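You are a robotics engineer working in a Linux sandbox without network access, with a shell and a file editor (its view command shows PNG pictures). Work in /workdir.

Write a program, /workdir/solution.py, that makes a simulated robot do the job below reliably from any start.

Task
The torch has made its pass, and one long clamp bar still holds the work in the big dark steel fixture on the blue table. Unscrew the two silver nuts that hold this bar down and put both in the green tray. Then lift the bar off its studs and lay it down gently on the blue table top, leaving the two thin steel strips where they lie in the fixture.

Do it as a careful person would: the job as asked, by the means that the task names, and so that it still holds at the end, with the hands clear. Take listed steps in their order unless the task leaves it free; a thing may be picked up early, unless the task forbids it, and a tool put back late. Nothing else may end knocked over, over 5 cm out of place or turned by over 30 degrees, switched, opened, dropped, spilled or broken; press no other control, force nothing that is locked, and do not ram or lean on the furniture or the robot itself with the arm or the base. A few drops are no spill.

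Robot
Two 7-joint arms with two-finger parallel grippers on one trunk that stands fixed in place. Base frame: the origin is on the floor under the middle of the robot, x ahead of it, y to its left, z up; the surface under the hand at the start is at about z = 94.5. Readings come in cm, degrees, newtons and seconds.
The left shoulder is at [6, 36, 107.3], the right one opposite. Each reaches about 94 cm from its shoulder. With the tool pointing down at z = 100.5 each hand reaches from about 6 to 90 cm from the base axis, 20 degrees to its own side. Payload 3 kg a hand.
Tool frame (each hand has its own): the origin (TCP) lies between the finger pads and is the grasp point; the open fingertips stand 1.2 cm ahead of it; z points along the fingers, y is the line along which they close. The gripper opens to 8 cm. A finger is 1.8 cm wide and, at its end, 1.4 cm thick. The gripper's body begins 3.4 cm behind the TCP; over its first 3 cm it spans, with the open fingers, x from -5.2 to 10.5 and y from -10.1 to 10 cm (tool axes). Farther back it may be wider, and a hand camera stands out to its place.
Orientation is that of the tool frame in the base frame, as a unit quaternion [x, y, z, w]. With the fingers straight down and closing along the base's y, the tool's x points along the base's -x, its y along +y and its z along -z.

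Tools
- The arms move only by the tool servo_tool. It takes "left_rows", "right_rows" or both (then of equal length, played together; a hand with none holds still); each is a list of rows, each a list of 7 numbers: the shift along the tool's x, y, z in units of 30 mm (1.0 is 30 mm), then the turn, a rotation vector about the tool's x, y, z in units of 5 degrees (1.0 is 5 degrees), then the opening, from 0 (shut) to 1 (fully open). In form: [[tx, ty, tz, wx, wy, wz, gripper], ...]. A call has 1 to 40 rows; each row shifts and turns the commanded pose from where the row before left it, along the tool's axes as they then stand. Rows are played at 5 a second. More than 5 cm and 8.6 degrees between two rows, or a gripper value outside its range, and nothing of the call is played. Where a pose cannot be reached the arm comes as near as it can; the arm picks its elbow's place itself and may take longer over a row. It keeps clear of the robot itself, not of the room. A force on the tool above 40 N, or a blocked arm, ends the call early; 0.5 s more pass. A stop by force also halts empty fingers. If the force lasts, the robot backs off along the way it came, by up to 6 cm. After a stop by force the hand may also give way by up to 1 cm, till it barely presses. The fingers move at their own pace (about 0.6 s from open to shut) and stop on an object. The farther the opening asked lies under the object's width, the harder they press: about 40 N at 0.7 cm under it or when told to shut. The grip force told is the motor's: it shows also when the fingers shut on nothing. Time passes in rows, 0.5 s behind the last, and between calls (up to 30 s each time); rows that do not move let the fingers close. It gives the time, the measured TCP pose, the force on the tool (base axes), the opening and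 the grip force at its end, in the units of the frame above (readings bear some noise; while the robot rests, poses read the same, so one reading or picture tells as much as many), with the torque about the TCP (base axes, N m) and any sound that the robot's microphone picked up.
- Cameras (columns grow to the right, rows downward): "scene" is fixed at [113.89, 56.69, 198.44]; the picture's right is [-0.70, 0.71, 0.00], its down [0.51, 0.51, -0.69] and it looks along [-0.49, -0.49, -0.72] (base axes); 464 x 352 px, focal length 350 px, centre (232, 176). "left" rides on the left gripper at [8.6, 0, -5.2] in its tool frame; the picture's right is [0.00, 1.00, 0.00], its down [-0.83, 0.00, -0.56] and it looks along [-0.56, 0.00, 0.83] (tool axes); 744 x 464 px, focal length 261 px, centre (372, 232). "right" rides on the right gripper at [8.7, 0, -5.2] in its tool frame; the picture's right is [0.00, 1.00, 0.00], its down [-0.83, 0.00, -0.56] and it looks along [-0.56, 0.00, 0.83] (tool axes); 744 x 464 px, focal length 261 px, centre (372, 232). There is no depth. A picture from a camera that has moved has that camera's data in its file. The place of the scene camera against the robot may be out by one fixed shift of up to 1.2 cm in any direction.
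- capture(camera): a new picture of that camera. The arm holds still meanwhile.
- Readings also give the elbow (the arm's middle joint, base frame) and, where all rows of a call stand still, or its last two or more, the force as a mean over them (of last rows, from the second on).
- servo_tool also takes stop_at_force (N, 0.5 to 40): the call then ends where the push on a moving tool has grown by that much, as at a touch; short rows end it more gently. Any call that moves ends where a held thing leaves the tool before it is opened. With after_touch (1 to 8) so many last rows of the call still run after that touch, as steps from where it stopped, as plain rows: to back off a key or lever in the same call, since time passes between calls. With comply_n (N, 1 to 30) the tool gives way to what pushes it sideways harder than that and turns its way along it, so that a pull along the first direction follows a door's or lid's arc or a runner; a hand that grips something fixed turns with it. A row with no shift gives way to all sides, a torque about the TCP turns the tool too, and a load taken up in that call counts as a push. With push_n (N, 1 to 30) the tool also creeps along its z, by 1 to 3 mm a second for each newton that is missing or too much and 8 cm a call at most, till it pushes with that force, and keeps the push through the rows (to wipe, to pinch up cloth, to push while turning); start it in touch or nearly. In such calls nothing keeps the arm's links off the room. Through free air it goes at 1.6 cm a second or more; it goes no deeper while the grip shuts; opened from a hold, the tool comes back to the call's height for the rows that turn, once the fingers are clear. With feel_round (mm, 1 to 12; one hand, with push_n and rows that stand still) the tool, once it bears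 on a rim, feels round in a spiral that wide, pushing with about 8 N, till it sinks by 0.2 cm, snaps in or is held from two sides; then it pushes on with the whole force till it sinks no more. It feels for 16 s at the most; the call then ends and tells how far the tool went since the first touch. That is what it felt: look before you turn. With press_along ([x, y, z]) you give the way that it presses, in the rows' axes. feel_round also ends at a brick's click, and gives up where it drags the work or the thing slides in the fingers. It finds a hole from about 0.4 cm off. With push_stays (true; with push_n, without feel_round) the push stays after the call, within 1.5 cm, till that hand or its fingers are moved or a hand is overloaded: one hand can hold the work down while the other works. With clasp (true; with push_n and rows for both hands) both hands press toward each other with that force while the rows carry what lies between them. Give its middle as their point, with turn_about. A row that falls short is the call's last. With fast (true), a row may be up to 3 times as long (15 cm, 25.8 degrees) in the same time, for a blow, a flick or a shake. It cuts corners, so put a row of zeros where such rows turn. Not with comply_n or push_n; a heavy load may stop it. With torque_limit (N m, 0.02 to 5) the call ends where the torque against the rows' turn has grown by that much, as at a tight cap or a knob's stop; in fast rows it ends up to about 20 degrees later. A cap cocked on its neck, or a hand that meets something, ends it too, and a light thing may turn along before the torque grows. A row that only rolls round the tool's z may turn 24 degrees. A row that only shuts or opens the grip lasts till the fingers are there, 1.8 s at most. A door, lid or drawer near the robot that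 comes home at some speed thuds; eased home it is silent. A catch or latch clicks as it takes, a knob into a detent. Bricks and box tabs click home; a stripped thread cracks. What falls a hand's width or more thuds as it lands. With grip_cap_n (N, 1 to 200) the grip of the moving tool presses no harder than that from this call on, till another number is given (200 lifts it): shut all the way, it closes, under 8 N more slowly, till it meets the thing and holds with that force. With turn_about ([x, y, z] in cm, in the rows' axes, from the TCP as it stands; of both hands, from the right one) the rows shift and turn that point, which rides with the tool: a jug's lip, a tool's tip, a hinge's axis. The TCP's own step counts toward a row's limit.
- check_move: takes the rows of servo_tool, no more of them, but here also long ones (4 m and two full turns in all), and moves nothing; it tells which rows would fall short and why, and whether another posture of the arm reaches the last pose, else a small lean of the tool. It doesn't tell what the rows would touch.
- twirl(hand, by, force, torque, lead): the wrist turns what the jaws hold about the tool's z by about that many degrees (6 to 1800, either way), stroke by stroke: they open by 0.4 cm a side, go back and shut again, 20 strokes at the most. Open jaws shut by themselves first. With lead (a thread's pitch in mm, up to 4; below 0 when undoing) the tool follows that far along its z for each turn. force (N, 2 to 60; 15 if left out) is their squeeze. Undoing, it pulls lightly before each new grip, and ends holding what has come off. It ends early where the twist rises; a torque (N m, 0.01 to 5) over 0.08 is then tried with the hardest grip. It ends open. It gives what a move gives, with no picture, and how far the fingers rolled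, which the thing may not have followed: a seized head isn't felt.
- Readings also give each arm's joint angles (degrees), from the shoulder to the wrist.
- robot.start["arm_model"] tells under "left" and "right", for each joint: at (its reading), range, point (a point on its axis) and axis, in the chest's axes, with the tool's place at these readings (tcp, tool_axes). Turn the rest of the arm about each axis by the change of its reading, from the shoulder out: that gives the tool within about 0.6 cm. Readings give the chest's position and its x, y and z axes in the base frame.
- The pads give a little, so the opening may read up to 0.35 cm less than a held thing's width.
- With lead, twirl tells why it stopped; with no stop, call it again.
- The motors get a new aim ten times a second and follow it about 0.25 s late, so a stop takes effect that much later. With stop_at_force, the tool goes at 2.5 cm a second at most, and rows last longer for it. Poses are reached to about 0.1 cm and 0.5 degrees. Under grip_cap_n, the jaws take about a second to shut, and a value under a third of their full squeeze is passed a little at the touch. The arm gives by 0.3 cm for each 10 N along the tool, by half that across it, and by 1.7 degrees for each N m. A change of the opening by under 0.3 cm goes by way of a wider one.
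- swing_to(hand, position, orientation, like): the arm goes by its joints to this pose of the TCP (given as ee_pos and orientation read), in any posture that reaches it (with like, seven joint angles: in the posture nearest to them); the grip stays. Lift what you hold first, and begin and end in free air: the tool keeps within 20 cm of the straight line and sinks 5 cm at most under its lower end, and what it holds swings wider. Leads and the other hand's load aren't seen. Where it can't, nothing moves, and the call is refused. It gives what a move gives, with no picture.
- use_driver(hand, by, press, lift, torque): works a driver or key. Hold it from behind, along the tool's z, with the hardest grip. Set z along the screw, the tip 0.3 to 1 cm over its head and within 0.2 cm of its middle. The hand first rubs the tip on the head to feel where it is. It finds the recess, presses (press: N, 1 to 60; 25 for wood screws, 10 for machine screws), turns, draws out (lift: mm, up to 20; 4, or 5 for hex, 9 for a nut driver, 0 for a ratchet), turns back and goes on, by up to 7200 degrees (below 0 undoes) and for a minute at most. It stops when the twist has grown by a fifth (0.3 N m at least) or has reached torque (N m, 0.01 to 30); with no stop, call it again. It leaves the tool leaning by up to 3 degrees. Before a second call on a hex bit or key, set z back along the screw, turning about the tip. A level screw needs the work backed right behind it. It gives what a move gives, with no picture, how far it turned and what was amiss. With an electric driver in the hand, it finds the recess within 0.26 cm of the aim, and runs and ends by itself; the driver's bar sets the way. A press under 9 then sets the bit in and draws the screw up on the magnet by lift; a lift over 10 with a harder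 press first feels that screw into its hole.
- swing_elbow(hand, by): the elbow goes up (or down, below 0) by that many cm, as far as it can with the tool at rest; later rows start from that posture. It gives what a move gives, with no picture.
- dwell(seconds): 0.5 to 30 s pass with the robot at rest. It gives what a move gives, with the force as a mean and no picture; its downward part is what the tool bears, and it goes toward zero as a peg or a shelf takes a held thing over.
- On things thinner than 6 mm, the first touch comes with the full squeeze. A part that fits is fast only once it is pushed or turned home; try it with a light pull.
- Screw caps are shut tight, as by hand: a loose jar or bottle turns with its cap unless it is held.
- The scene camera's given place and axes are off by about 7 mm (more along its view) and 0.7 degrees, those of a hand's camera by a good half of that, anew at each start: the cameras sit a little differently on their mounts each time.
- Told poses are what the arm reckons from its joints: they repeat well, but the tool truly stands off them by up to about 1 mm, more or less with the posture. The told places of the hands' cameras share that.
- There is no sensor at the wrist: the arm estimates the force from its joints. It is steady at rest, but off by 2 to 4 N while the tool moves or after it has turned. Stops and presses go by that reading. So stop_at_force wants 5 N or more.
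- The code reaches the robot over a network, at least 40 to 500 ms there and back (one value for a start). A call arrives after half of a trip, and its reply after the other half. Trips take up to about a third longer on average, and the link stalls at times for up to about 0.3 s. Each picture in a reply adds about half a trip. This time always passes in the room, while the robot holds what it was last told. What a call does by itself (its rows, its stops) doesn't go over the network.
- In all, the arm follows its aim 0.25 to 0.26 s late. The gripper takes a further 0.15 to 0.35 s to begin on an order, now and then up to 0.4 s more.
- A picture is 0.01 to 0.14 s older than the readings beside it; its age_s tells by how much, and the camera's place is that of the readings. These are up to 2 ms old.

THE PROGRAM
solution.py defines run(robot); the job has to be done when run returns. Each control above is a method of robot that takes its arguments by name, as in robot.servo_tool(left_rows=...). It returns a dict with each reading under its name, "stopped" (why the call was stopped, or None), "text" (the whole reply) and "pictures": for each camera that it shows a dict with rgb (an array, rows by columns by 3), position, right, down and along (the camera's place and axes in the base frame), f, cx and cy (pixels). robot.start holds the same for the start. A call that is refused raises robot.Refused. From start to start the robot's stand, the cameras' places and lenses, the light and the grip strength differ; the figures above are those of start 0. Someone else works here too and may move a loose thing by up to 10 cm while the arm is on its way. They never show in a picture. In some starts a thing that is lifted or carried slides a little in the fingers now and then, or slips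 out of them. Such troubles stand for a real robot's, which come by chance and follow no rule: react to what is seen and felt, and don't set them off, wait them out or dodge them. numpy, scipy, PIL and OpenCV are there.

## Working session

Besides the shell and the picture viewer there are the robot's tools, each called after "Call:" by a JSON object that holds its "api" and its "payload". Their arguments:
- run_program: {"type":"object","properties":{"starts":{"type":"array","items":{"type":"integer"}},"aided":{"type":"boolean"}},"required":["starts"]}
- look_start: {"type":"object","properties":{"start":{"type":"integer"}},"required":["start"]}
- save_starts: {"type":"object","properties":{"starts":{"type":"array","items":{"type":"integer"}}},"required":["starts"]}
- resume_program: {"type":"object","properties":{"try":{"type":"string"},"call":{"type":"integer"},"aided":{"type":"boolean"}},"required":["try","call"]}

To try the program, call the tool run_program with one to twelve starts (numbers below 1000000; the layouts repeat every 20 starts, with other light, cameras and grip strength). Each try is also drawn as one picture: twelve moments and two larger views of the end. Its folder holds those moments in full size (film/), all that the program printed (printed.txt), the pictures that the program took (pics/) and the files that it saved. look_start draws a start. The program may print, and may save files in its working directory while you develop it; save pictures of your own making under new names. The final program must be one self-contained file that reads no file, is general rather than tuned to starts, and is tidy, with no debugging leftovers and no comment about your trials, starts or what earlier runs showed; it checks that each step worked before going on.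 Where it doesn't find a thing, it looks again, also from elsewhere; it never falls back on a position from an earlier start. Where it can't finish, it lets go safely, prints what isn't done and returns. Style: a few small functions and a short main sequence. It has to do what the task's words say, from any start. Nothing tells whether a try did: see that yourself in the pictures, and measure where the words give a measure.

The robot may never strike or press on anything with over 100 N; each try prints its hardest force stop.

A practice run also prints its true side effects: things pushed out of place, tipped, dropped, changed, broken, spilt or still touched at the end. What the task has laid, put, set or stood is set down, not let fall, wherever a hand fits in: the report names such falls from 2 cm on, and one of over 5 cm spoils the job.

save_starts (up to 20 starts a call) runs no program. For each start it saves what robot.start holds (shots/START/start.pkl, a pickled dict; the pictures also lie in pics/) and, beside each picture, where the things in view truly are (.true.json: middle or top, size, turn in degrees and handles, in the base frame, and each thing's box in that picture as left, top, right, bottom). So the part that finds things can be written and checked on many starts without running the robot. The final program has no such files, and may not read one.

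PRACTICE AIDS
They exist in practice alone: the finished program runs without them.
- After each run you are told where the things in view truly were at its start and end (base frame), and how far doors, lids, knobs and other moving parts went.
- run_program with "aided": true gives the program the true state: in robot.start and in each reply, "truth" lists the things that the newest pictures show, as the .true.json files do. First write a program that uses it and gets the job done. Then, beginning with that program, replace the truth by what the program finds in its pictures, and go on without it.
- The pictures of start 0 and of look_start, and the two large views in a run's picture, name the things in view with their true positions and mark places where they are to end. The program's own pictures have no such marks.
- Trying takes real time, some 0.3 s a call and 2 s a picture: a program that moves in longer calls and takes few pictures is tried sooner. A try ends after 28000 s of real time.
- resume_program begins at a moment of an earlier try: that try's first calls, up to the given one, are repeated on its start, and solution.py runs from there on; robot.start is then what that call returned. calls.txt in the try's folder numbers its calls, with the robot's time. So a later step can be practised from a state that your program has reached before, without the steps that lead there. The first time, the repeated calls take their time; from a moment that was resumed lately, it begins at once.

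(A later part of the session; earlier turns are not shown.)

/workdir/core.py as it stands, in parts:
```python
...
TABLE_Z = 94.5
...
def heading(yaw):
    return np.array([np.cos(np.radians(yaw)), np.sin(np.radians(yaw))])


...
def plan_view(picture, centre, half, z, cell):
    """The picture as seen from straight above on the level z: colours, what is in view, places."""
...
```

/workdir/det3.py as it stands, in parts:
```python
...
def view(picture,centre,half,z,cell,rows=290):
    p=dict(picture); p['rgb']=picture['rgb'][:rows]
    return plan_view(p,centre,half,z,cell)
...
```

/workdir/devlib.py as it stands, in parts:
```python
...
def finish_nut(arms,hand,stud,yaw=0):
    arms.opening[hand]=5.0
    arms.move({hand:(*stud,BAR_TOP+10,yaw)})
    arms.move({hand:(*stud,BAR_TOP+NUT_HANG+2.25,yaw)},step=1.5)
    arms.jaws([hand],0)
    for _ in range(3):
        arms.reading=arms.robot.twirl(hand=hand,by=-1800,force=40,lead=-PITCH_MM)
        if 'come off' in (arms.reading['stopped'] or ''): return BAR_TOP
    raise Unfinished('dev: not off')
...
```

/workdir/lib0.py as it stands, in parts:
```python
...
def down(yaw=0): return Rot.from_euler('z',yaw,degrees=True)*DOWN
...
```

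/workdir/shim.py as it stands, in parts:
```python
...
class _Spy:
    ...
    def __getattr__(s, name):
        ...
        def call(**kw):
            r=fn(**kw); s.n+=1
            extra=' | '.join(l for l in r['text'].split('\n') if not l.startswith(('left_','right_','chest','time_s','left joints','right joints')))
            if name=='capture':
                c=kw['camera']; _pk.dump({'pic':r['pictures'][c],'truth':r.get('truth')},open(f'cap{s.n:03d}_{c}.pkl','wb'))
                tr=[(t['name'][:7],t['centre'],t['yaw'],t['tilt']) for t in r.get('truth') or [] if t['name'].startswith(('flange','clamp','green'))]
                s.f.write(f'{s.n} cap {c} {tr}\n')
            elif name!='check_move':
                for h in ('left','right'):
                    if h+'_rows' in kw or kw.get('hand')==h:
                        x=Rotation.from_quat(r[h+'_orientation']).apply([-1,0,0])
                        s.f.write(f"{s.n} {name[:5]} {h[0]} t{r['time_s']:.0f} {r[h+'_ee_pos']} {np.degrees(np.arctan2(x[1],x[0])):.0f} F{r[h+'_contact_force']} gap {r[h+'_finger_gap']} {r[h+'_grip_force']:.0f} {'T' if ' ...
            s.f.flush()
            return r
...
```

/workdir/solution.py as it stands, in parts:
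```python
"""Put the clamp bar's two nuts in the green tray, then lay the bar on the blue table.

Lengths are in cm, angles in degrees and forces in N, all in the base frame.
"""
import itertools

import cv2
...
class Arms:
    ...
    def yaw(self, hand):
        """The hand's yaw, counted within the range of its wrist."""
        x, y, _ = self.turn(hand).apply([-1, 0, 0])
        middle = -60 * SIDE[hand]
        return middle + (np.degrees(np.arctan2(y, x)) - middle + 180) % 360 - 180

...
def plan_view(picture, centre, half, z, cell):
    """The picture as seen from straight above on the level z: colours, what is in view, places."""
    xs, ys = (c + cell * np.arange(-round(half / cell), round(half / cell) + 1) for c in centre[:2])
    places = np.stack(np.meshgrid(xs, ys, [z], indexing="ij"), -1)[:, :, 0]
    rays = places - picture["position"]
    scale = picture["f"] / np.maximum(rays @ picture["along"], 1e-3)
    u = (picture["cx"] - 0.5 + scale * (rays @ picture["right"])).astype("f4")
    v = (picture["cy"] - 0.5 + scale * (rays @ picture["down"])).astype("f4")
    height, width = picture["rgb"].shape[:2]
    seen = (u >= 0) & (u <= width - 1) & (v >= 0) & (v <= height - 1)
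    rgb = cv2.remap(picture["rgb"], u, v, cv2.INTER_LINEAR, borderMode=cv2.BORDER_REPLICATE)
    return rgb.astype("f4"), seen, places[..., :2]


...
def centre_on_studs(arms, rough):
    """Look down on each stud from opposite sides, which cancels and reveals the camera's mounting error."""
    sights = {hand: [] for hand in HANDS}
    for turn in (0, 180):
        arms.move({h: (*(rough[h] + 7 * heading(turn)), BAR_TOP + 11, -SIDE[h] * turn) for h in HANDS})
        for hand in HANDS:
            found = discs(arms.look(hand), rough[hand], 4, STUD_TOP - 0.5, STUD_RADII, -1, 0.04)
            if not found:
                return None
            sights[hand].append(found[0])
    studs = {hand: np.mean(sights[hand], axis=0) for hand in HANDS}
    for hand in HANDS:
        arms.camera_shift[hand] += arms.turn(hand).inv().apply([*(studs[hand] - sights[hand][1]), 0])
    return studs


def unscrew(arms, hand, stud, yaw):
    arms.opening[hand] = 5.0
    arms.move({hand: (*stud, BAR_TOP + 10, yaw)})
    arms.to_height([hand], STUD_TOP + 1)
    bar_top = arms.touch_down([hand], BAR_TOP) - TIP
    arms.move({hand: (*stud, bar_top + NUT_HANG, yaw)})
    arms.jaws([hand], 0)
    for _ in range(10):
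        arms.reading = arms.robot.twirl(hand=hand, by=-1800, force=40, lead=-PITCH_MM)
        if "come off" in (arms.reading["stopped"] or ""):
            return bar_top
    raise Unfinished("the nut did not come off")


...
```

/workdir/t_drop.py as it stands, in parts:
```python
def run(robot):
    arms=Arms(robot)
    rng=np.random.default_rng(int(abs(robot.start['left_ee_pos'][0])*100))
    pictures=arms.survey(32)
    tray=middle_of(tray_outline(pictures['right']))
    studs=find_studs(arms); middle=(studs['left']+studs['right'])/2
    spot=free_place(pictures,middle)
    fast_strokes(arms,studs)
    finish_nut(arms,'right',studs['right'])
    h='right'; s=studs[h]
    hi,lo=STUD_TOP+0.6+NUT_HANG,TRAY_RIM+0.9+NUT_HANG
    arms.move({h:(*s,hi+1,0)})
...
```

View /workdir/m0.png

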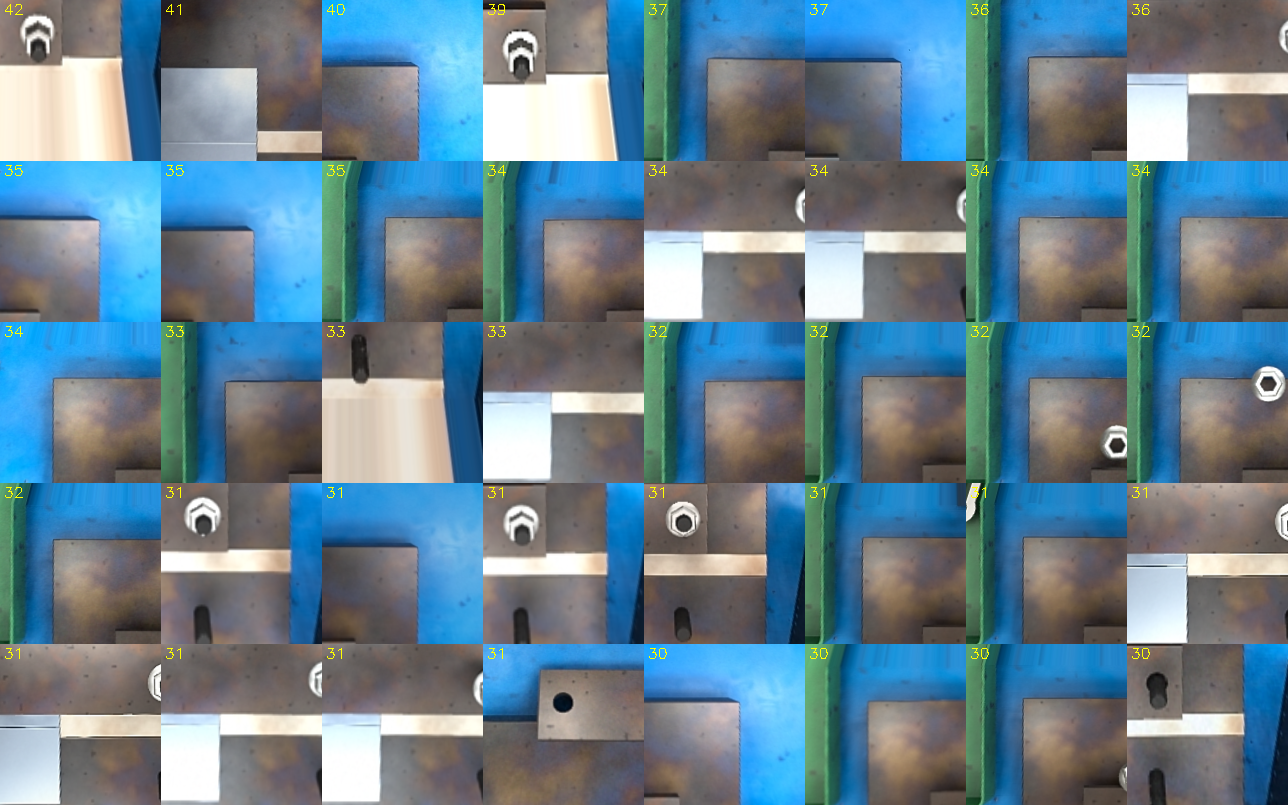

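```bash
cd /workdir && cat > e4.py <<'EOF'
from det3 import view
import pickle,glob,numpy as np,cv2,itertools
from multiprocessing import Pool
cell=0.15
data=[]
for f in sorted(glob.glob('runs/00[57]_start*/cap*.pkl')+glob.glob('runs/004_start*/look_*.pkl')):
    D=pickle.load(open(f,'rb')); p=D['pic']
    if not D['truth'] or p['position'][2]<115 or abs(p['right'][1])<0.99 or '005_start3/cap09' in f: continue
    far=p['position'][2]>125
    nuts=[(np.array(t['centre']),t['tilt']) for t in D['truth'] if t['name']=='flange nut']
    G=[((p['position']+(q-p['position'])*(96.5-p['position'][2])/(q[2]-p['position'][2]))[:2],q,t) for q,t in nuts]
    data.append((f[5:-4],far,view(p,p['position']+[13 if far else 3,0,0],22 if far else 10,96.5,cell),G))
def ring(r0,r1):
    n=int(r1/cell)+1; r=np.hypot(*np.mgrid[-n:n+1,-n:n+1])*cell
    return ((r>=r0)&(r<=r1)).astype('u1')
def mean(im,k): return cv2.filter2D(im,-1,k.astype('f4')/k.sum())
def sc(rgb,seen,kind,a,b):
    grey=cv2.GaussianBlur(rgb.min(2),(0,0),0.1/cell)
    if kind=='hat':
        n=round(a/cell)|1
        ground=np.max([cv2.morphologyEx(grey,cv2.MORPH_OPEN,np.ones(s,'u1')) for s in ((n,1),(1,n))],axis=0)
        return mean(np.maximum(grey-ground-b,0)*seen,ring(0,1.6))
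    if kind=='rel':
        n=round(a/cell)|1
        ground=np.max([cv2.morphologyEx(grey,cv2.MORPH_OPEN,np.ones(s,'u1')) for s in ((n,1),(1,n))],axis=0)
        return mean(np.clip((grey-ground-b)/30,0,1)*seen,ring(0,1.6))*100
    if kind=='ring':
        return mean(grey*seen,ring(0,b))-cv2.dilate(cv2.GaussianBlur(grey,(0,0),0.3/cell),ring(a-.1,a+.1))
    if kind=='hat2':
        n=round(a/cell)|1; o=[]
        for g in (grey,cv2.GaussianBlur(rgb[...,0].copy(),(0,0),0.1/cell)):
            o.append(g-np.max([cv2.morphologyEx(g,cv2.MORPH_OPEN,np.ones(s,'u1')) for s in ((n,1),(1,n))],axis=0))
        return mean(np.clip((np.min(o,0)-b)/30,0,1)*seen,ring(0,1.6))*100
def ev(args):
    T=[];F=[]
    for f,far,(rgb,seen,places),G in data:
        s=sc(rgb,seen,*args); ok=cv2.erode(seen.astype('u1'),ring(0,2.2),borderValue=0)>0
        pk=(s==cv2.dilate(s,np.ones((41,41),'u1')))&ok&(s>0.5)
        c=list(zip(s[pk],places[pk]))
        for g,q,t in G:
            d=np.linalg.norm(places-g,axis=2); i=np.unravel_index(d.argmin(),d.shape)
            if d[i]<0.2 and ok[i]: T.append((round(float(s[d<1.6].max())),f,q.tolist(),t))
        F+=[(round(float(v)),f,x.round().tolist()) for v,x in c if all(np.linalg.norm(x-g)>4 for g,_,_ in G) and x[0]<76 and not(x[1]>30 and x[0]>48)]
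    T.sort(); F.sort(reverse=True)
    return args,len(T),[t[0] for t in T[:10]],[t[0] for t in F[:10]],T[0][1:],F[0][1:]
if __name__=='__main__':
    A=[('hat',a,b) for a in (4,5.5) for b in (0,25,45)]+[('rel',a,b) for a in (4,5) for b in (25,40)]+[('hat2',a,b) for a in (4,5) for b in (20,35)]+[('ring',a,b) for a in (2.5,3) for b in (1.2,1.6)]
    for r in Pool(4).map(ev,A): print(*r)
EOF
python e4.py
```

```text
('hat', 4, 0) 139 [32, 35, 35, 36, 38, 42, 42, 44, 46, 51] [25, 25, 25, 25, 24, 24, 23, 23, 22, 22] ('007_start5/cap174_right', [38.4, -27.1, 96.2], 102) ('007_start5/cap130_left', [63.0, 15.0])
('hat', 4, 25) 139 [23, 24, 24, 26, 27, 28, 30, 32, 32, 36] [7, 6, 6, 6, 5, 5, 4, 4, 4, 4] ('007_start5/cap133_right', [33.8, 1.9, 95.8], 102) ('005_start2/cap007_left', [63.0, 16.0])
('hat', 4, 45) 139 [17, 18, 19, 19, 21, 22, 23, 25, 26, 26] [2, 2, 2, 2, 2, 2, 2, 2, 2, 2] ('007_start5/cap133_right', [33.8, 1.9, 95.8], 102) ('007_start9/cap173_left', [21.0, 18.0])
('hat', 5.5, 0) 139 [32, 35, 37, 38, 42, 42, 44, 45, 48, 52] [41, 40, 39, 38, 36, 36, 35, 35, 35, 35] ('007_start5/cap174_right', [38.4, -27.1, 96.2], 102) ('007_start9/cap071_right', [56.0, -19.0])
('hat', 5.5, 25) 139 [24, 24, 26, 27, 28, 28, 30, 32, 33, 38] [16, 15, 14, 14, 13, 13, 12, 12, 11, 11] ('007_start5/cap133_right', [33.8, 1.9, 95.8], 102) ('005_start1/cap099_left', [52.0, 8.0])
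('hat', 5.5, 45) 139 [18, 19, 19, 21, 21, 22, 23, 26, 26, 27] [4, 4, 4, 4, 4, 4, 4, 4, 4, 4] ('007_start5/cap133_right', [33.8, 1.9, 95.8], 102) ('007_start9/cap208_left', [63.0, 24.0])
('rel', 4, 25) 139 [23, 27, 28, 28, 28, 30, 31, 31, 33, 38] [23, 21, 21, 19, 17, 17, 12, 11, 11, 11] ('007_start5/cap174_right', [38.4, -27.1, 96.2], 102) ('005_start2/cap007_left', [63.0, 16.0])
('rel', 4, 40) 139 [21, 25, 26, 26, 26, 27, 28, 28, 29, 31] [7, 7, 7, 7, 7, 7, 7, 7, 7, 7] ('007_start5/cap174_right', [38.4, -27.1, 96.2], 102) ('007_start9/cap173_left', [21.0, 18.0])
('rel', 5, 25) 139 [23, 27, 28, 28, 29, 31, 31, 31, 33, 38] [50, 43, 38, 38, 35, 34, 30, 29, 27, 27] ('007_start5/cap174_right', [38.4, -27.1, 96.2], 102) ('007_start9/cap071_right', [56.0, -19.0])
('rel', 5, 40) 139 [21, 26, 26, 26, 26, 27, 28, 28, 29, 32] [12, 12, 12, 12, 12, 12, 12, 12, 12, 12] ('007_start5/cap174_right', [38.4, -27.1, 96.2], 102) ('007_start9/cap208_left', [63.0, 24.0])
('hat2', 4, 20) 139 [24, 28, 29, 29, 29, 32, 32, 33, 35, 41] [26, 16, 11, 11, 11, 11, 11, 11, 11, 11] ('007_start5/cap174_right', [38.4, -27.1, 96.2], 102) ('007_start9/cap071_right', [56.0, -20.0])
('hat2', 4, 35) 139 [21, 26, 26, 26, 26, 28, 29, 29, 30, 33] [9, 9, 8, 8, 8, 8, 7, 7, 7, 7] ('007_start5/cap174_right', [38.4, -27.1, 96.2], 102) ('007_start9/cap132_left', [21.0, 18.0])
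('hat2', 5, 20) 139 [24, 28, 29, 29, 32, 32, 32, 33, 35, 41] [64, 40, 40, 38, 37, 31, 30, 28, 26, 22] ('007_start5/cap174_right', [38.4, -27.1, 96.2], 102) ('007_start9/cap071_right', [56.0, -19.0])
('hat2', 5, 35) 139 [21, 26, 26, 26, 27, 28, 29, 29, 30, 34] [9, 9, 8, 8, 8, 8, 7, 7, 7, 7] ('007_start5/cap174_right', [38.4, -27.1, 96.2], 102) ('007_start9/cap132_left', [21.0, 18.0])
('ring', 2.5, 1.2) 139 [-9, -8, -6, -6, -4, -3, -2, 4, 7, 12] [56, 28, 28, 28, 27, 27, 26, 25, 25, 25] ('007_start4/cap065_right', [50.1, -14.4, 99.0], 0) ('007_start4/cap112_right', [58.0, 11.0])
('ring', 2.5, 1.6) 139 [-24, -22, -21, -11, -6, -6, -1, 12, 13, 15] [36, 20, 19, 18, 18, 17, 17, 17, 17, 17] ('007_start9/cap193_left', [57.6, 19.6, 101.3], 0) ('007_start4/cap112_right', [58.0, 11.0])
('ring', 3, 1.2) 139 [-36, -34, -26, -22, 4, 8, 8, 12, 17, 24] [61, 39, 39, 37, 35, 35, 34, 34, 32, 31] ('007_start9/cap193_left', [57.6, 19.6, 101.3], 0) ('007_start4/cap112_right', [58.0, 11.0])
('ring', 3, 1.6) 139 [-50, -50, -46, -36, -5, 3, 7, 12, 12, 16] [41, 30, 27, 27, 26, 26, 25, 25, 25, 25] ('007_start12/cap199_left', [57.6, 19.6, 101.3], 0) ('007_start4/cap112_right', [58.0, 11.0])
```

```bash
cd /workdir && cat > e5.py <<'EOF'
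import pickle,glob,numpy as np,cv2,itertools
from core import plan_view,heading,TABLE_Z
from multiprocessing import Pool
data=[]
for f in sorted(glob.glob('runs/00[57]_start*/cap*.pkl')):
    D=pickle.load(open(f,'rb')); p=D['pic']
    if not D['truth'] or p['position'][2]<114 or abs(p['right'][0])<0.99: continue
    b=[t for t in D['truth'] if t['name']=='clamp bar']
    if not b: continue
    b=b[0]; side=1 if 'left' in f else -1
    hole=np.array(b['centre'][:2])+side*18.8*heading(b['yaw']+180)
    data.append((f[5:-4],p,side,hole,b['centre'][2],b['tilt']))
def edges(image,soft):
    slope=np.gradient(cv2.GaussianBlur(image,(0,0),1),axis=(0,1))
    slope=slope[0]+1j*slope[1]
    return slope**2/(abs(slope)**2+soft**2)
def bar_hole(picture,outward,soft,R,L,W):
    best=[]
    offsets=np.moveaxis(np.mgrid[-L*10:L*10+1,-L*10:L*10+1],0,-1)*0.1
    for z in (TABLE_Z+1,TABLE_Z+3.5,TABLE_Z+5.5):
        rgb,seen,places=plan_view(picture,picture['position'],12+L,z,0.1)
        field=edges(rgb,soft).mean(2)*seen
        for yaw in outward+np.arange(-12,13,4):
            a,b=offsets@heading(yaw),offsets@heading(yaw+90)
            body=edges(np.clip(0.5+np.minimum(2.45-a,3.5-abs(b))/0.1,0,1),0.2)
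            hole=edges(np.clip(0.5+(np.hypot(a,b)-R)/0.1,0,1),0.2)
            shape=body/abs(body).sum()+W*hole/abs(hole).sum()
            score=sum(cv2.filter2D(part(field).astype('f4'),-1,part(shape).astype('f4'),borderType=cv2.BORDER_CONSTANT) for part in (np.real,np.imag))/(1+W)
            best.append((score,places,z,yaw))
    return best
def ev(args):
    out=[]
    for f,p,side,hole,z,tilt in data:
        best=bar_hole(p,90*side,*args)
        s,pl,zz,yaw=max(best,key=lambda b:b[0].max()); q=pl.reshape(-1,2)[s.argmax()]
        other=max(b[0][np.linalg.norm(b[1]-q,axis=2)>2].max() for b in best)
        out.append((f,round(float(s.max()),2),round(float(other),2),(q-hole).round(1).tolist(),zz,z,tilt,int(yaw)))
    return args,out
if __name__=='__main__':
    print(len(data))
    for args,out in Pool(4).map(ev,[(s,R,8,W) for s in (1.5,3) for R in (1.0,) for W in (0.5,1)]):
        print(args,'min',min(o[1] for o in out),'ratio',round(min(o[1]/o[2] for o in out),2),'err',max(np.abs(o[3]).max() for o in out))
    for o in out: print(*o)
EOF
time python e5.py
```

```text
26
(1.5, 1.0, 8, 0.5) min 0.46 ratio 1.02 err 12.5
(1.5, 1.0, 8, 1) min 0.48 ratio 1.23 err 1.4
(3, 1.0, 8, 0.5) min 0.41 ratio 1.02 err 12.5
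(3, 1.0, 8, 1) min 0.42 ratio 1.14 err 1.4
005_start1/cap074_left 0.67 0.35 [0.2, -0.7] 98.0 97.8 0 90
005_start1/cap075_right 0.77 0.34 [0.0, 0.6] 98.0 97.8 0 -90
005_start1/cap091_left 0.7 0.31 [0.1, -0.6] 95.5 95.0 0 90
005_start1/cap092_right 0.73 0.3 [0.1, 0.6] 95.5 95.0 0 -90
005_start2/cap075_left 0.6 0.31 [-0.1, 0.0] 100.0 97.8 0 90
005_start2/cap076_right 0.71 0.33 [-0.3, 0.6] 98.0 97.8 0 -90
005_start2/cap092_left 0.73 0.33 [-0.1, -0.0] 95.5 95.0 0 90
005_start2/cap093_right 0.7 0.29 [-0.3, 0.5] 95.5 95.0 0 -90
005_start3/cap071_left 0.6 0.3 [0.1, 0.6] 100.0 97.8 0 90
005_start3/cap072_right 0.74 0.43 [0.0, 0.1] 98.0 97.8 0 -90
005_start3/cap088_left 0.7 0.3 [0.2, 0.5] 95.5 96.0 3 90
005_start3/cap089_right 0.74 0.27 [0.1, 0.0] 98.0 96.0 3 -90
005_start6/cap075_left 0.62 0.31 [0.2, 0.1] 98.0 97.8 0 90
005_start6/cap076_right 0.75 0.33 [0.0, 0.4] 98.0 97.8 0 -90
005_start6/cap092_left 0.73 0.33 [0.2, 0.1] 95.5 95.0 0 90
005_start6/cap093_right 0.71 0.3 [-0.0, 0.3] 95.5 95.0 0 -90
007_start12/cap227_left 0.45 0.34 [-0.2, -0.3] 98.0 99.6 40 94
007_start12/cap228_right 0.42 0.37 [-0.6, 0.8] 95.5 99.6 40 -90
007_start5/cap231_left 0.44 0.35 [-0.9, -1.2] 95.5 99.7 41 90
007_start5/cap232_right 0.44 0.36 [-0.7, 1.4] 95.5 99.7 41 -90
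007_start9/cap221_left 0.7 0.53 [0.2, -0.5] 98.0 97.7 3 90
007_start9/cap222_right 0.64 0.49 [-0.1, 0.1] 98.0 97.7 3 -90
007_start9/cap238_left 0.69 0.36 [0.2, -0.5] 98.0 97.5 0 90
007_start9/cap239_right 0.7 0.44 [-0.0, 0.1] 98.0 97.5 0 -90
007_start9/cap256_left 0.71 0.46 [-0.1, -0.6] 95.5 96.6 29 90
007_start9/cap257_right 0.7 0.41 [-0.3, 0.3] 95.5 96.6 29 -90
real	0m36.248s
user	1m8.525s
sys	0m0.691s
```

```bash
cd /workdir && grep -h twirl runs/005_start1/log.txt | cut -c1-330 | sed -n '1p;5,7p'; cp core.py core_draft.py; cat > core.py <<'EOF'
"""Put the clamp bar's two nuts in the green tray, then lay the bar on the blue table.

Each hand unscrews the nut on its own side. The left hand cannot reach the tray, so it
sets its nut on the table for the right one. Both hands together carry the bar.
Lengths are in cm, angles in degrees and forces in N, all in the base frame.
"""
import itertools

import cv2
import numpy as np
from numpy.linalg import norm
from scipy.spatial.transform import Rotation

HANDS = ("left", "right")
SIDE = {"left": 1, "right": -1}
FULL_GAP = 8.0
TIP = 1.2                       # the fingertips stand this far below the TCP
CAMERA_OUT = 8.7                # a hand's camera stands this far beside the TCP
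NUT_HANG = TIP + 0.5            # from the TCP down to a held nut's underside
BAR_HANG = TIP + 0.15           # the same for the bar

TABLE_Z = 94.5
FIXTURE_TOP, BAR_TOP, TRAY_RIM, STUD_TOP = TABLE_Z + np.array([2.5, 3.8, 4.0, 6.2])
HOVER_Z, SURVEY_Z = TABLE_Z + 16, TABLE_Z + 30
VIEWPOINTS = ((32, 24), (53, 18), (38, 36))     # x and distance from the middle, for both hands
BAR_SIZE = np.array([7.0, 42.5])
HOLE_SPACING = 37.6
PITCH_MM = 2.0


class Failed(Exception):
    """A step has not worked."""


def check(condition, problem):
    if not condition:
        raise Failed(problem)


def upright(yaw):
    return Rotation.from_euler("z", yaw, degrees=True) * Rotation.from_quat([0, 1, 0, 0])


def heading(yaw):
    return np.array([np.cos(np.radians(yaw)), np.sin(np.radians(yaw))])


def span(ends):
    """The middle between a left and a right place, and the turn of their line from the y axis."""
    along = ends["left"] - ends["right"]
    return (ends["left"] + ends["right"])[:2] / 2, np.degrees(np.arctan2(-along[0], along[1]))


# Motion

class Arms:
    """Both hands, held upright and driven to poses {hand: (x, y, z, yaw)}."""

    def __init__(self, robot):
        self.robot, self.reading = robot, robot.start
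        self.opening = {hand: FULL_GAP for hand in HANDS}
        self.camera_shift = {hand: np.zeros(3) for hand in HANDS}

    def place(self, hand):
        return np.array(self.reading[hand + "_ee_pos"])

    def turn(self, hand):
        return Rotation.from_quat(self.reading[hand + "_orientation"])

    def yaw(self, hand):
        """The hand's yaw, counted within the range of its wrist."""
        x, y, _ = self.turn(hand).apply([-1, 0, 0])
        middle = -60 * SIDE[hand]
        return middle + (np.degrees(np.arctan2(y, x)) - middle + 180) % 360 - 180

    def gap(self, hand):
        return self.reading[hand + "_finger_gap"]

    def holding(self, least=1.0):
        """The hands that are shut on something at least this wide."""
        return [hand for hand in HANDS if self.opening[hand] == 0 and self.gap(hand) > least]

    def at_height(self, hands, z):
        return {hand: (*self.place(hand)[:2], z, self.yaw(hand)) for hand in hands}

    def play(self, rows, **options):
        self.reading = self.robot.servo_tool(
            **{hand + "_rows": np.asarray(r, float).tolist() for hand, r in rows.items()}, **options)

    def drive(self, poses, step=3.0, **options):
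        """Go straight toward the poses; tells whether the hands got there."""
        ways = {h: np.subtract(pose, [*self.place(h), self.yaw(h)]) for h, pose in poses.items()}
        leans = {h: (upright(self.yaw(h)).inv() * self.turn(h)).as_rotvec() for h in poses}
        need = max(max(norm(way[:3]) / step, norm([way[3], *np.degrees(leans[h])]) / 7) for h, way in ways.items())
        count = int(np.clip(np.ceil(need), 1, 40))
        rows = {}
        for hand, way in ways.items():
            turns = [upright(self.yaw(hand) + part * way[3]) * Rotation.from_rotvec((1 - part) * leans[hand])
                     for part in np.linspace(0, 1, count + 1)]
            rows[hand] = [[*a.inv().apply(way[:3] / count) / 3, *(a.inv() * b).as_rotvec(degrees=True) / 5,
                           self.opening[hand] / FULL_GAP] for a, b in zip(turns, turns[1:])]
        self.play(rows, **options)
        return not self.reading["stopped"] and all(norm(self.place(h) - p[:3]) < 1 for h, p in poses.items())

    def move(self, poses, step=3.0):
        check(self.drive(poses, step), "a hand did not get to its place")

    def carry(self, poses, step):
        """Take a load through a list of poses; tells whether it arrived, still held."""
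        return all(self.drive(pose, step) and set(pose) <= set(self.holding()) for pose in poses)

    def touch_down(self, hands, lowest=TABLE_Z + TIP - 0.6):
        """Sink slowly until something is touched; gives the level of the fingertips."""
        self.drive(self.at_height(hands, lowest), step=0.25, stop_at_force=8)
        return np.mean([self.place(hand)[2] for hand in hands]) - TIP

    def jaws(self, hands, opening):
        self.opening.update({hand: opening for hand in hands})
        self.play({hand: [[0] * 6 + [opening / FULL_GAP]] * 3 for hand in hands})

    def let_go(self):
        """Set down whatever is held and rise clear; gives the hands that held it all the way down."""
        held = self.holding()
        while held:
            self.touch_down(held)
            before, held = held, self.holding()
            if held == before:
                self.jaws(held, min(self.gap(held[0]) + 2, FULL_GAP))
                break
        low = [hand for hand in HANDS if self.place(hand)[2] < HOVER_Z - 1]
        if low:
            self.drive(self.at_height(low, HOVER_Z))
        return held

    def look(self, hand):
        picture = dict(self.robot.capture(camera=hand)["pictures"][hand])
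        picture["position"] = picture["position"] + self.turn(hand).apply(self.camera_shift[hand])
        return picture

    def survey(self, x, y):
        self.drive(self.at_height(HANDS, SURVEY_Z))
        self.drive({hand: (x, y * SIDE[hand], SURVEY_Z, 0) for hand in HANDS})
        return {hand: self.look(hand) for hand in HANDS}


def route(start, goal, level, studs):
    """The way of a load's underside: over the studs where it must, then low along the level."""
    front = span(studs)[0][0] - 6
    if start[0] < front + 0.5:
        return [(*start, level), (*goal, level)]
    return [(*start, STUD_TOP + 1), (front, start[1], STUD_TOP + 1), (front, start[1], level), (*goal, level)]


# Pictures

def plan_view(picture, centre, half, z, cell):
    """The picture as seen from straight above on the level z: colours, what is in view, places."""
    xs, ys = (c + cell * np.arange(-round(half / cell), round(half / cell) + 1) for c in centre[:2])
    places = np.stack(np.meshgrid(xs, ys, [z], indexing="ij"), -1)[:, :, 0]
    rays = places - picture["position"]
    scale = picture["f"] / np.maximum(rays @ picture["along"], 1e-3)
    u = (picture["cx"] - 0.5 + scale * (rays @ picture["right"])).astype("f4")
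    v = (picture["cy"] - 0.5 + scale * (rays @ picture["down"])).astype("f4")
    height, width = picture["rgb"].shape[:2]
    seen = (u >= 0) & (u <= width - 1) & (v >= 0) & (v <= height - 1)
    rgb = cv2.remap(picture["rgb"], u, v, cv2.INTER_LINEAR, borderMode=cv2.BORDER_REPLICATE)
    return rgb.astype("f4"), seen, places[..., :2]


def grid(half, cell):
    """The offsets of a square filter's cells from its middle."""
    n = round(half / cell)
    return np.moveaxis(np.mgrid[-n:n + 1, -n:n + 1], 0, -1) * cell


def slopes(image, blur):
    """The gradient of an image, as complex numbers x + iy."""
    along_x, along_y = np.gradient(cv2.GaussianBlur(image, (0, 0), blur), axis=(0, 1))
    return along_x + 1j * along_y


def match(field, pattern):
    """How well a field of directions agrees with a pattern, at each place; 1 at the best."""
    return sum(cv2.filter2D(part(field).astype("f4"), -1, part(pattern).astype("f4"), borderType=cv2.BORDER_CONSTANT)
               for part in (np.real, np.imag)) / abs(pattern).sum()


def is_blue(rgb):
    r, g, b = np.moveaxis(rgb, -1, 0)
    return (b > 1.5 * r + 15) & (b > g)


def is_green(rgb):
    r, g, b = np.moveaxis(rgb, -1, 0)
    return (g > 1.25 * r + 5) & (g > 1.05 * b)


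def nuts_in(picture, centre, half, z=TABLE_Z + 2, cell=0.1):
    """Places of small bright things, however they lie, the clearest first."""
    ahead_of_fingers = dict(picture, rgb=picture["rgb"][:round(picture["cy"] + 0.19 * picture["f"])])
    rgb, seen, places = plan_view(ahead_of_fingers, centre, half, z, cell)
    grey = cv2.GaussianBlur(rgb.min(2), (0, 0), 1)
    line = np.ones((round(4.4 / cell) | 1, 1), "u1")
    ground = np.max([cv2.morphologyEx(grey, cv2.MORPH_OPEN, kernel) for kernel in (line, line.T)], axis=0)
    disc = (norm(grid(1.7, cell), axis=2) <= 1.7).astype("f4")
    score = cv2.filter2D(np.clip(grey - ground - 45, 0, 60) * seen, -1, disc / disc.sum())
    score = cv2.GaussianBlur(score, (0, 0), 0.3 / cell)
    peaks = (score == cv2.dilate(score, np.ones(grid(2.2, cell).shape[:2], "u1"))) & (score > 5)
    return list(places[peaks][np.argsort(-score[peaks])])


def stud_in(picture, near, cell=0.04):
    """The middle of the stud's dark end within its bright nut, or None."""
    rgb, seen, places = plan_view(picture, near, 4, STUD_TOP - 0.5, cell)
    grey = cv2.GaussianBlur(rgb.min(2), (0, 0), 0.1 / cell)
    slope = slopes(grey - cv2.GaussianBlur(grey, (0, 0), 0.4 / cell), 0.1) / cell
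    offsets = grid(1.3, cell) @ [1, 1j]
    score = np.max([match(seen * slope / np.hypot(abs(slope), 100),
                          np.exp(1j * np.angle(offsets) - 0.5 * ((abs(offsets) - radius) / 0.08) ** 2))
                    for radius in (0.7, 0.8, 0.9)], axis=0)
    return places.reshape(-1, 2)[score.argmax()] if score.max() > 0.42 else None


def hole_in(picture, outward, cell=0.1):
    """The middle of the hole in the end of the bar that points roughly to the yaw given."""
    def edges(image, faint):
        slope = slopes(image, 1)
        return slope ** 2 / (abs(slope) ** 2 + faint ** 2)

    def outline(depth):
        return edges(np.clip(0.5 + depth / cell, 0, 1), 0.2)

    offsets, found = grid(8, cell), []
    for z in (TABLE_Z + 1, FIXTURE_TOP + 1):
        rgb, seen, places = plan_view(picture, picture["position"], 20, z, cell)
        field = edges(rgb, 1.5).mean(2) * seen
        hole = match(field, outline(norm(offsets, axis=2) - 1))
        for yaw in outward + np.arange(-12, 13, 4):
            depth = np.minimum((BAR_SIZE[1] - HOLE_SPACING) / 2 - offsets @ heading(yaw),
                               BAR_SIZE[0] / 2 - abs(offsets @ heading(yaw + 90)))
            score = hole + match(field, outline(depth))
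            found.append((score.max(), places.reshape(-1, 2)[score.argmax()]))
    return max(found, key=lambda entry: entry[0])[1]


def tray_in(picture, cell=0.25):
    """The outline of the tray's rim as far as it is in view, or None."""
    rgb, seen, places = plan_view(picture, picture["position"], 60, TRAY_RIM, cell)
    green = cv2.morphologyEx((is_green(rgb) & seen).astype("u1"), cv2.MORPH_OPEN, np.ones((5, 5), "u1"))
    _, labels, stats, _ = cv2.connectedComponentsWithStats(green)
    areas = stats[1:, cv2.CC_STAT_AREA] * cell ** 2
    if areas.max(initial=0) < 60:
        return None
    return cv2.convexHull(places[labels == 1 + areas.argmax()].astype("f4"))


def middle_of(outline):
    moments = cv2.moments(outline)
    return np.array([moments["m10"], moments["m01"]]) / moments["m00"]


def depth_in(outline, place):
    return cv2.pointPolygonTest(outline, (float(place[0]), float(place[1])), True)


def clearest_yaw(picture, nut, yaws, missed):
    """The yaw at which both fingers come down on the same plain ground, unlike the yaws that missed."""
    rgb, _, places = plan_view(picture, nut, 5.5, TABLE_Z + 2, 0.1)

    def cost(yaw):
        along, across = ((places - nut) @ heading(yaw + turn) for turn in (0, 90))
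        ground = rgb[(abs(along) < 1.2) & (abs(abs(across) - 3.5) < 1.2)]
        again = sum(abs(heading(yaw) @ heading(other)) > 0.8 for other in missed)
        return ground.std(0).mean() + 200 * is_green(ground).mean() + 12 * again + abs(yaw) / 45

    return min(yaws, key=cost)


# Finding things

def find_studs(arms):
    for viewpoint in VIEWPOINTS[1:] + VIEWPOINTS[:1]:
        pictures = arms.survey(*viewpoint)
        found = [nuts_in(p, p["position"] + [12, 0, 0], 24, BAR_TOP + 0.7) for p in pictures.values()]
        for left, right in itertools.product(*found):
            if norm(left - right - [0, HOLE_SPACING]) < 5:
                studs = centre_on_studs(arms, {"left": left, "right": right})
                if studs:
                    return studs
    raise Failed("the two nuts on the bar were not found")


def centre_on_studs(arms, rough):
    """Look down on each stud from opposite sides, which cancels and reveals the camera's mounting error."""
    sights = {hand: [] for hand in HANDS}
    for turn in (0, 180):
        arms.move({h: (*(rough[h] + 7 * heading(turn)), BAR_TOP + 11, -SIDE[h] * turn) for h in HANDS})
        for hand in HANDS:
            sights[hand].append(stud_in(arms.look(hand), rough[hand]))
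            if sights[hand][-1] is None:
                return None
    studs = {hand: np.mean(sights[hand], axis=0) for hand in HANDS}
    if abs(norm(studs["left"] - studs["right"]) - HOLE_SPACING) > 1:
        return None
    for hand in HANDS:
        arms.camera_shift[hand] += arms.turn(hand).inv().apply([*(studs[hand] - sights[hand][1]), 0])
    return studs


def find_room(arms, near, cell=0.25):
    """The middle of a roomy patch of bare table for the bar, near the place given."""
    blue = False
    for viewpoint in VIEWPOINTS:
        for picture in arms.survey(*viewpoint).values():
            rgb, seen, places = plan_view(picture, near, 60, TABLE_Z, cell)
            blue = blue | (is_blue(rgb) & seen)
        bare = cv2.morphologyEx(blue.astype("u1"), cv2.MORPH_CLOSE, np.ones((5, 5), "u1"))
        fits = cv2.erode(bare, np.ones(np.round(BAR_SIZE / cell).astype(int), "u1"), borderValue=0)
        room = cv2.distanceTransform(fits, cv2.DIST_L2, 5) * cell * (places[..., 0] < near[0])
        if room.max() > 2.5:
            merit = np.where(room > 2.5, 4 * np.minimum(room, 6) - norm(places - near, axis=2), -np.inf)
            return places.reshape(-1, 2)[merit.argmax()]
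    raise Failed("no room for the bar was found on the table")


def take_stock(arms, studs):
    """The tray's outline, the nuts in it and the nuts outside it, those on the right first."""
    def near_the_work(place):
        x, y = place - studs["left"]
        return x < -10 or (x < 14 and y < 10)

    tray, stored, outside = None, [], []
    for viewpoint in VIEWPOINTS:
        pictures = arms.survey(*viewpoint)
        tray = tray_in(pictures["right"]) if tray is None else tray
        if tray is None:
            continue
        for hand, picture in pictures.items():
            nuts = list(filter(near_the_work, nuts_in(picture, picture["position"] + [18, 0, 0], 32)))
            inside = [nut for nut in nuts if depth_in(tray, nut) > 0.5]
            stored = max(stored, inside, key=len)
            outside += [nut for nut in nuts if depth_in(tray, nut) <= 0.5
                        and all(norm(nut - other) > 6 for other in outside)]
        if len(stored) + len(outside) >= 2:
            break
    check(tray is not None, "the tray was not found")
    return tray, stored, sorted(outside, key=lambda nut: nut[1])


def find_bar(arms):
    """The bar's two holes, looked for round about the hands."""
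    middle, _ = span({hand: arms.place(hand) for hand in HANDS})
    for shift in (0, -4, 4):
        arms.drive(on_bar(middle + [shift, 0], 0, HOVER_Z + 2 + abs(shift)))
        holes = {hand: hole_in(arms.look(hand), 90 * SIDE[hand]) for hand in HANDS}
        if abs(norm(holes["left"] - holes["right"]) - HOLE_SPACING) < 3.5 and abs(span(holes)[1]) < 15:
            return holes
    raise Failed("the bar was not found again")


# The nuts

def unscrew(arms, hand, stud):
    """Grip the nut, down on the bar or else on top of its stud, and turn it until it comes off."""
    arms.move({hand: (*stud, HOVER_Z, 0)})
    arms.move(arms.at_height([hand], STUD_TOP + TIP))
    for level in (arms.touch_down([hand], BAR_TOP), STUD_TOP):
        arms.move({hand: (*stud, level + NUT_HANG, 0)})
        arms.jaws([hand], 0)
        if arms.holding(2):
            break
        arms.jaws([hand], 5.5)
    check(arms.holding(2), "the fingers missed the nut on its stud")
    for _ in range(10):
        arms.reading = arms.robot.twirl(hand=hand, by=-1800, force=40, lead=-PITCH_MM)
        if "come off" in (arms.reading["stopped"] or ""):
            return
    raise Failed("the nut did not come off")


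def take_nut(arms, hand, nut, studs, missed):
    """Look closely at the nut, then unscrew it or pick it up from where it lies."""
    other = HANDS[hand == "left"]
    arms.move({other: (32, 32 * SIDE[other], SURVEY_Z, 0)})
    arms.opening[hand] = 5.5
    for before in (6, 2.5):
        arms.move({hand: (nut[0] + CAMERA_OUT - before, nut[1], HOVER_Z, 0)})
        picture = arms.look(hand)
        found = nuts_in(picture, nut, 12)
        check(found, "the nut was not where it had been seen")
        nut = min(found, key=lambda place: norm(place - nut))
    if norm(nut - studs[hand]) < 1.8:
        return unscrew(arms, hand, studs[hand])
    yaw = clearest_yaw(picture, nut, -SIDE[hand] * np.arange(-30, 150, 15), missed)
    arms.move({hand: (*nut, HOVER_Z, yaw)})
    arms.move(arms.at_height([hand], STUD_TOP + TIP + 0.5))
    arms.move(arms.at_height([hand], arms.touch_down([hand]) + NUT_HANG))
    arms.jaws([hand], 0)
    if not arms.holding():
        missed.append(yaw)
        raise Failed("the fingers missed the nut")


def carry_nut(arms, hand, goal, studs):
    *lifts, last = route(arms.place(hand)[:2], goal, TRAY_RIM + 0.9, studs)
    poses = [(*place, arms.yaw(hand)) for place in lifts] + [(*last, 0)]
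    check(arms.carry([{hand: np.add(pose, [0, 0, NUT_HANG, 0])} for pose in poses], 2), "the nut was lost on its way")


def carry_to_tray(arms, tray, stored, studs):
    """Bring the right hand's nut over a free half of the tray, following the tray if it has moved."""
    half = np.array([0, 4 if stored and stored[0][1] < middle_of(tray)[1] else -4])
    for _ in range(4):
        carry_nut(arms, "right", middle_of(tray) + half, studs)
        tray = tray_in(arms.look("right"))
        check(tray is not None, "the tray was not where it had been seen")
        if depth_in(tray, arms.place("right")) > 5.5:
            return
    raise Failed("the nut could not be brought over the tray")


def put_nuts_in_tray(arms, studs):
    relay = find_room(arms, span(studs)[0])
    missed = []
    for _ in range(12):
        tray, stored, outside = take_stock(arms, studs)
        if len(stored) >= 2:
            return
        check(outside, "a nut was not found")
        hand = "left" if outside[0][1] > relay[1] + 6 else "right"
        try:
            take_nut(arms, hand, outside[0], studs, missed)
            if hand == "left":
                carry_nut(arms, hand, relay, studs)
            else:
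                carry_to_tray(arms, tray, stored, studs)
        except Failed as problem:
            print("Looking again:", problem)
        arms.let_go()
    raise Failed("a nut could not be brought to the tray")


# The bar

def on_bar(middle, turn, z):
    """Poses astride the bar, one to each side of its middle, with the cameras outward."""
    return {h: (*(middle + 13 * SIDE[h] * heading(turn + 90)), z, turn - 90 * SIDE[h]) for h in HANDS}


def grip_bar(arms, holes):
    arms.opening = {hand: FULL_GAP for hand in HANDS}
    arms.move(on_bar(*span(holes), HOVER_Z + 2))
    arms.move(on_bar(*span(holes), STUD_TOP + 3))
    arms.move(on_bar(*span(holes), arms.touch_down(HANDS) + BAR_HANG))
    arms.jaws(HANDS, 0)
    check(len(arms.holding(5)) == 2, "the fingers missed the bar")


def catch_up(arms, hand):
    """Feel downward for the end of the bar that has sunk out of this hand."""
    for _ in range(4):
        arms.jaws([hand], FULL_GAP)
        arms.touch_down([hand], arms.place(hand)[2] - 1.3)
        arms.jaws([hand], 0)
        if hand in arms.holding(5):
            return
    raise Failed("the bar's end could not be gripped again")


def carry_bar(arms, goal, studs):
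    for _ in range(4):
        middle, turn = span({hand: arms.place(hand) for hand in HANDS})
        way = route(middle, goal, FIXTURE_TOP + 1.2, studs)
        turns = [turn] * (len(way) - 1) + [0]
        if arms.carry([on_bar(np.array(p[:2]), t, p[2] + BAR_HANG) for p, t in zip(way, turns)], 0.9):
            return
        held = arms.holding(5)
        check(len(held) == 1, "the bar was lost or held up on its way")
        catch_up(arms, HANDS[held[0] == "left"])
    raise Failed("the bar kept slipping")


def lay_bar_on_table(arms, studs):
    goal = find_room(arms, span(studs)[0])
    holes = studs
    for _ in range(5):
        try:
            grip_bar(arms, holes)
            carry_bar(arms, goal, studs)
        except Failed as problem:
            print("Looking again:", problem)
        set_down = len(arms.let_go()) == 2
        holes = find_bar(arms)
        if set_down and norm(span(holes)[0] - goal) < 2:
            return
    raise Failed("the bar could not be brought to its place")


def run(robot):
    arms = Arms(robot)
    undone = ["putting both nuts in the tray", "laying the bar on the table"]
    try:
        studs = find_studs(arms)
        put_nuts_in_tray(arms, studs)
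        undone.pop(0)
        lay_bar_on_table(arms, studs)
    except (Failed, robot.Refused) as problem:
        arms.let_go()
        print(f"Not done: {' and '.join(undone)} ({problem})")
EOF
cat > e6.py <<'EOF'
import pickle,glob,numpy as np,time
from core import *
import core_draft as old
# stud finder against the old one and truth
E=[]
for i in range(1,13):
  for h in HANDS:
    s=[]
    for t in 'ab':
        D=pickle.load(open(f'runs/004_start{i}/{t}_{h}.pkl','rb'))
        n=np.array((max if h=='left' else min)([x['centre'] for x in D['truth'] if x['name']=='flange nut'],key=lambda c:c[1]))[:2]
        s.append(stud_in(D['pic'],n+[0.7,-0.6])-n)
    E.append(np.mean(s,0))
print('stud',np.mean(E,0).round(2),np.abs(E).max(0).round(2))
# nuts: misses and extras
miss=0;N=0
for f in sorted(glob.glob('runs/00[57]_start*/cap*.pkl')+glob.glob('runs/004_start*/look_*.pkl')):
    D=pickle.load(open(f,'rb')); p=D['pic']
    if not D['truth'] or p['position'][2]<115 or abs(p['right'][1])<0.99: continue
    st=int(f.split('start')[1].split('/')[0]); left=np.array([[57.6,19.6],[52.6,19.6],[57.6,24.6]][st%20%3])
    far=p['position'][2]>125
    t0=time.time(); c=nuts_in(p,p['position']+[18 if far else 3,0,0],32 if far else 12); dt=time.time()-t0
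    c=[q for q in c if (q-left)[0]<-10 or ((q-left)[0]<14 and (q-left)[1]<10)]
    used=set()
    for t in D['truth']:
        if t['name']!='flange nut': continue
        q=np.array(t['centre']); r=q-p['position']; s=p['f']/(r@p['along']); u,v=p['cx']+s*(r@p['right']),p['cy']+s*(r@p['down'])
        g=(p['position']+r*(96.5-p['position'][2])/r[2])[:2]
        d=[norm(x-g) for x in c]; hit=[i for i,e in enumerate(d) if e<3.5]; used|=set(hit)
        if len(hit)>1: print('double',f,q)
        if 20<u<724 and 12<v<268 and abs(g[1]-p['position'][1])<(30 if far else 10) and g[0]-p['position'][0]<(48 if far else 13):
            N+=1
            if not hit: print('miss',f,q)
            elif not far: print('  near',f[5:],q,t['tilt'],(c[hit[0]]-g).round(2))
    for i,x in enumerate(c):
        if i not in used: print('extra',f,x.round(1))
print(N,dt)
for f in sorted(glob.glob('runs/00[57]_start*/cap*.pkl')):
    D=pickle.load(open(f,'rb')); p=D['pic']
    if not D['truth'] or p['position'][2]<114 or abs(p['right'][0])<0.99: continue
    b=[t for t in D['truth'] if t['name']=='clamp bar'][0]; side=1 if 'left' in f else -1
    t0=time.time(); print((hole_in(p,90*side)-np.array(b['centre'][:2])-side*18.8*heading(b['yaw']+180)).round(1),end=' ')
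print(time.time()-t0)
EOF
python e6.py
```

```text
21 twirl r t103 [52.61, -18.02, 100.57] -149 F[1.0, -5.8, -7.7] gap 3.74 0  fingers rolled: -931.0 | strokes: 7
25 twirl r t388 [52.55, -18.01, 103.13] -148 F[3.1, -5.5, -8.3] gap 2.35 24  fingers rolled: -720.0 | strokes: 5 | stopped: it has come off its thread and is still held
39 twirl l t482 [52.61, 19.54, 100.47] 81 F[-1.2, -2.0, -3.1] gap 3.74 0  fingers rolled: -801.0 | strokes: 6
40 twirl l t557 [52.59, 19.53, 101.01] 81 F[-0.4, -1.2, -3.0] gap 3.74 0  fingers rolled: -900.0 | strokes: 6
stud [0.01 0.01] [0.1  0.12]
miss runs/005_start3/cap092_left.pkl [ 38.2 -11.3  95.3]
miss runs/005_start3/cap093_right.pkl [ 38.2 -11.3  95.3]
  near 007_start12/cap071_right.pkl [ 55.7 -13.7  99. ] 0 [-0.07  0.44]
  near 007_start12/cap098_right.pkl [ 52.9 -15.2  98.5] 29 [0.18 0.27]
  near 007_start12/cap118_right.pkl [ 40.7 -16.5  95.8] 102 [-0.06  0.06]
  near 007_start12/cap139_right.pkl [ 37.9 -14.9  95.8] 102 [-0.08  0.29]
  near 007_start12/cap159_right.pkl [ 39.7 -25.3  95.8] 102 [0.05 0.29]
  near 007_start12/cap180_right.pkl [ 42.3 -33.4  95.6] 180 [0.07 0.08]
  near 007_start4/cap071_right.pkl [ 50.1 -14.4  99. ] 0 [0.2  0.15]
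  near 007_start4/cap092_right.pkl [ 45.6 -18.   97.7] 0 [0.2  0.26]
  near 007_start5/cap071_right.pkl [55.2 -8.4 99. ] 0 [0.38 0.44]
  near 007_start5/cap092_right.pkl [ 51.5 -13.8  97.7] 0 [0.23 0.34]
  near 007_start5/cap112_right.pkl [ 43.8 -12.8  95.8] 102 [0.16 0.32]
  near 007_start5/cap133_right.pkl [33.8  1.9 95.8] 102 [0.22 0.2 ]
  near 007_start5/cap153_right.pkl [ 40.5 -21.3  95.2] 0 [0.35 0.43]
  near 007_start9/cap071_right.pkl [ 56.8 -14.7  99. ] 0 [0.15 0.15]
  near 007_start9/cap098_right.pkl [ 51.8 -17.9  97.7] 0 [0.17 0.17]
  near 007_start9/cap118_right.pkl [ 46.  -18.   97.7] 0 [0.11 0.15]
  near 007_start9/cap139_right.pkl [41.6 -9.2 95.2] 0 [0.15 0.06]
  near 007_start9/cap159_right.pkl [ 39.7 -28.   95.2] 0 [0.14 0.23]
  near 007_start9/cap180_right.pkl [ 42.5 -35.3  95.2] 0 [0.16 0.11]
170 0.07634854316711426
[ 0.2 -0.7] [0.  0.6] [ 0.1 -0.6] [0.1 0.6] [-0.1 -0.2] [-0.3  0.6] [-0.1 -0. ] [-0.3  0.5] [0.1 0.5] [0.  0.1] [0.2 0.5] [0.1 0. ] [0.2 0.1] [0.  0.4] [0.2 0.1] [-0.   0.3] [-0.2 -0.3] [-0.4  0.1] [-0.8 -0.5] [-0.7  1.4] [ 0.2 -0.5] [-0.1  0.1] [ 0.2 -0.5] [-0.   0.1] [-0.1 -0.6] [-0.3  0.3] 0.3295745849609375
```

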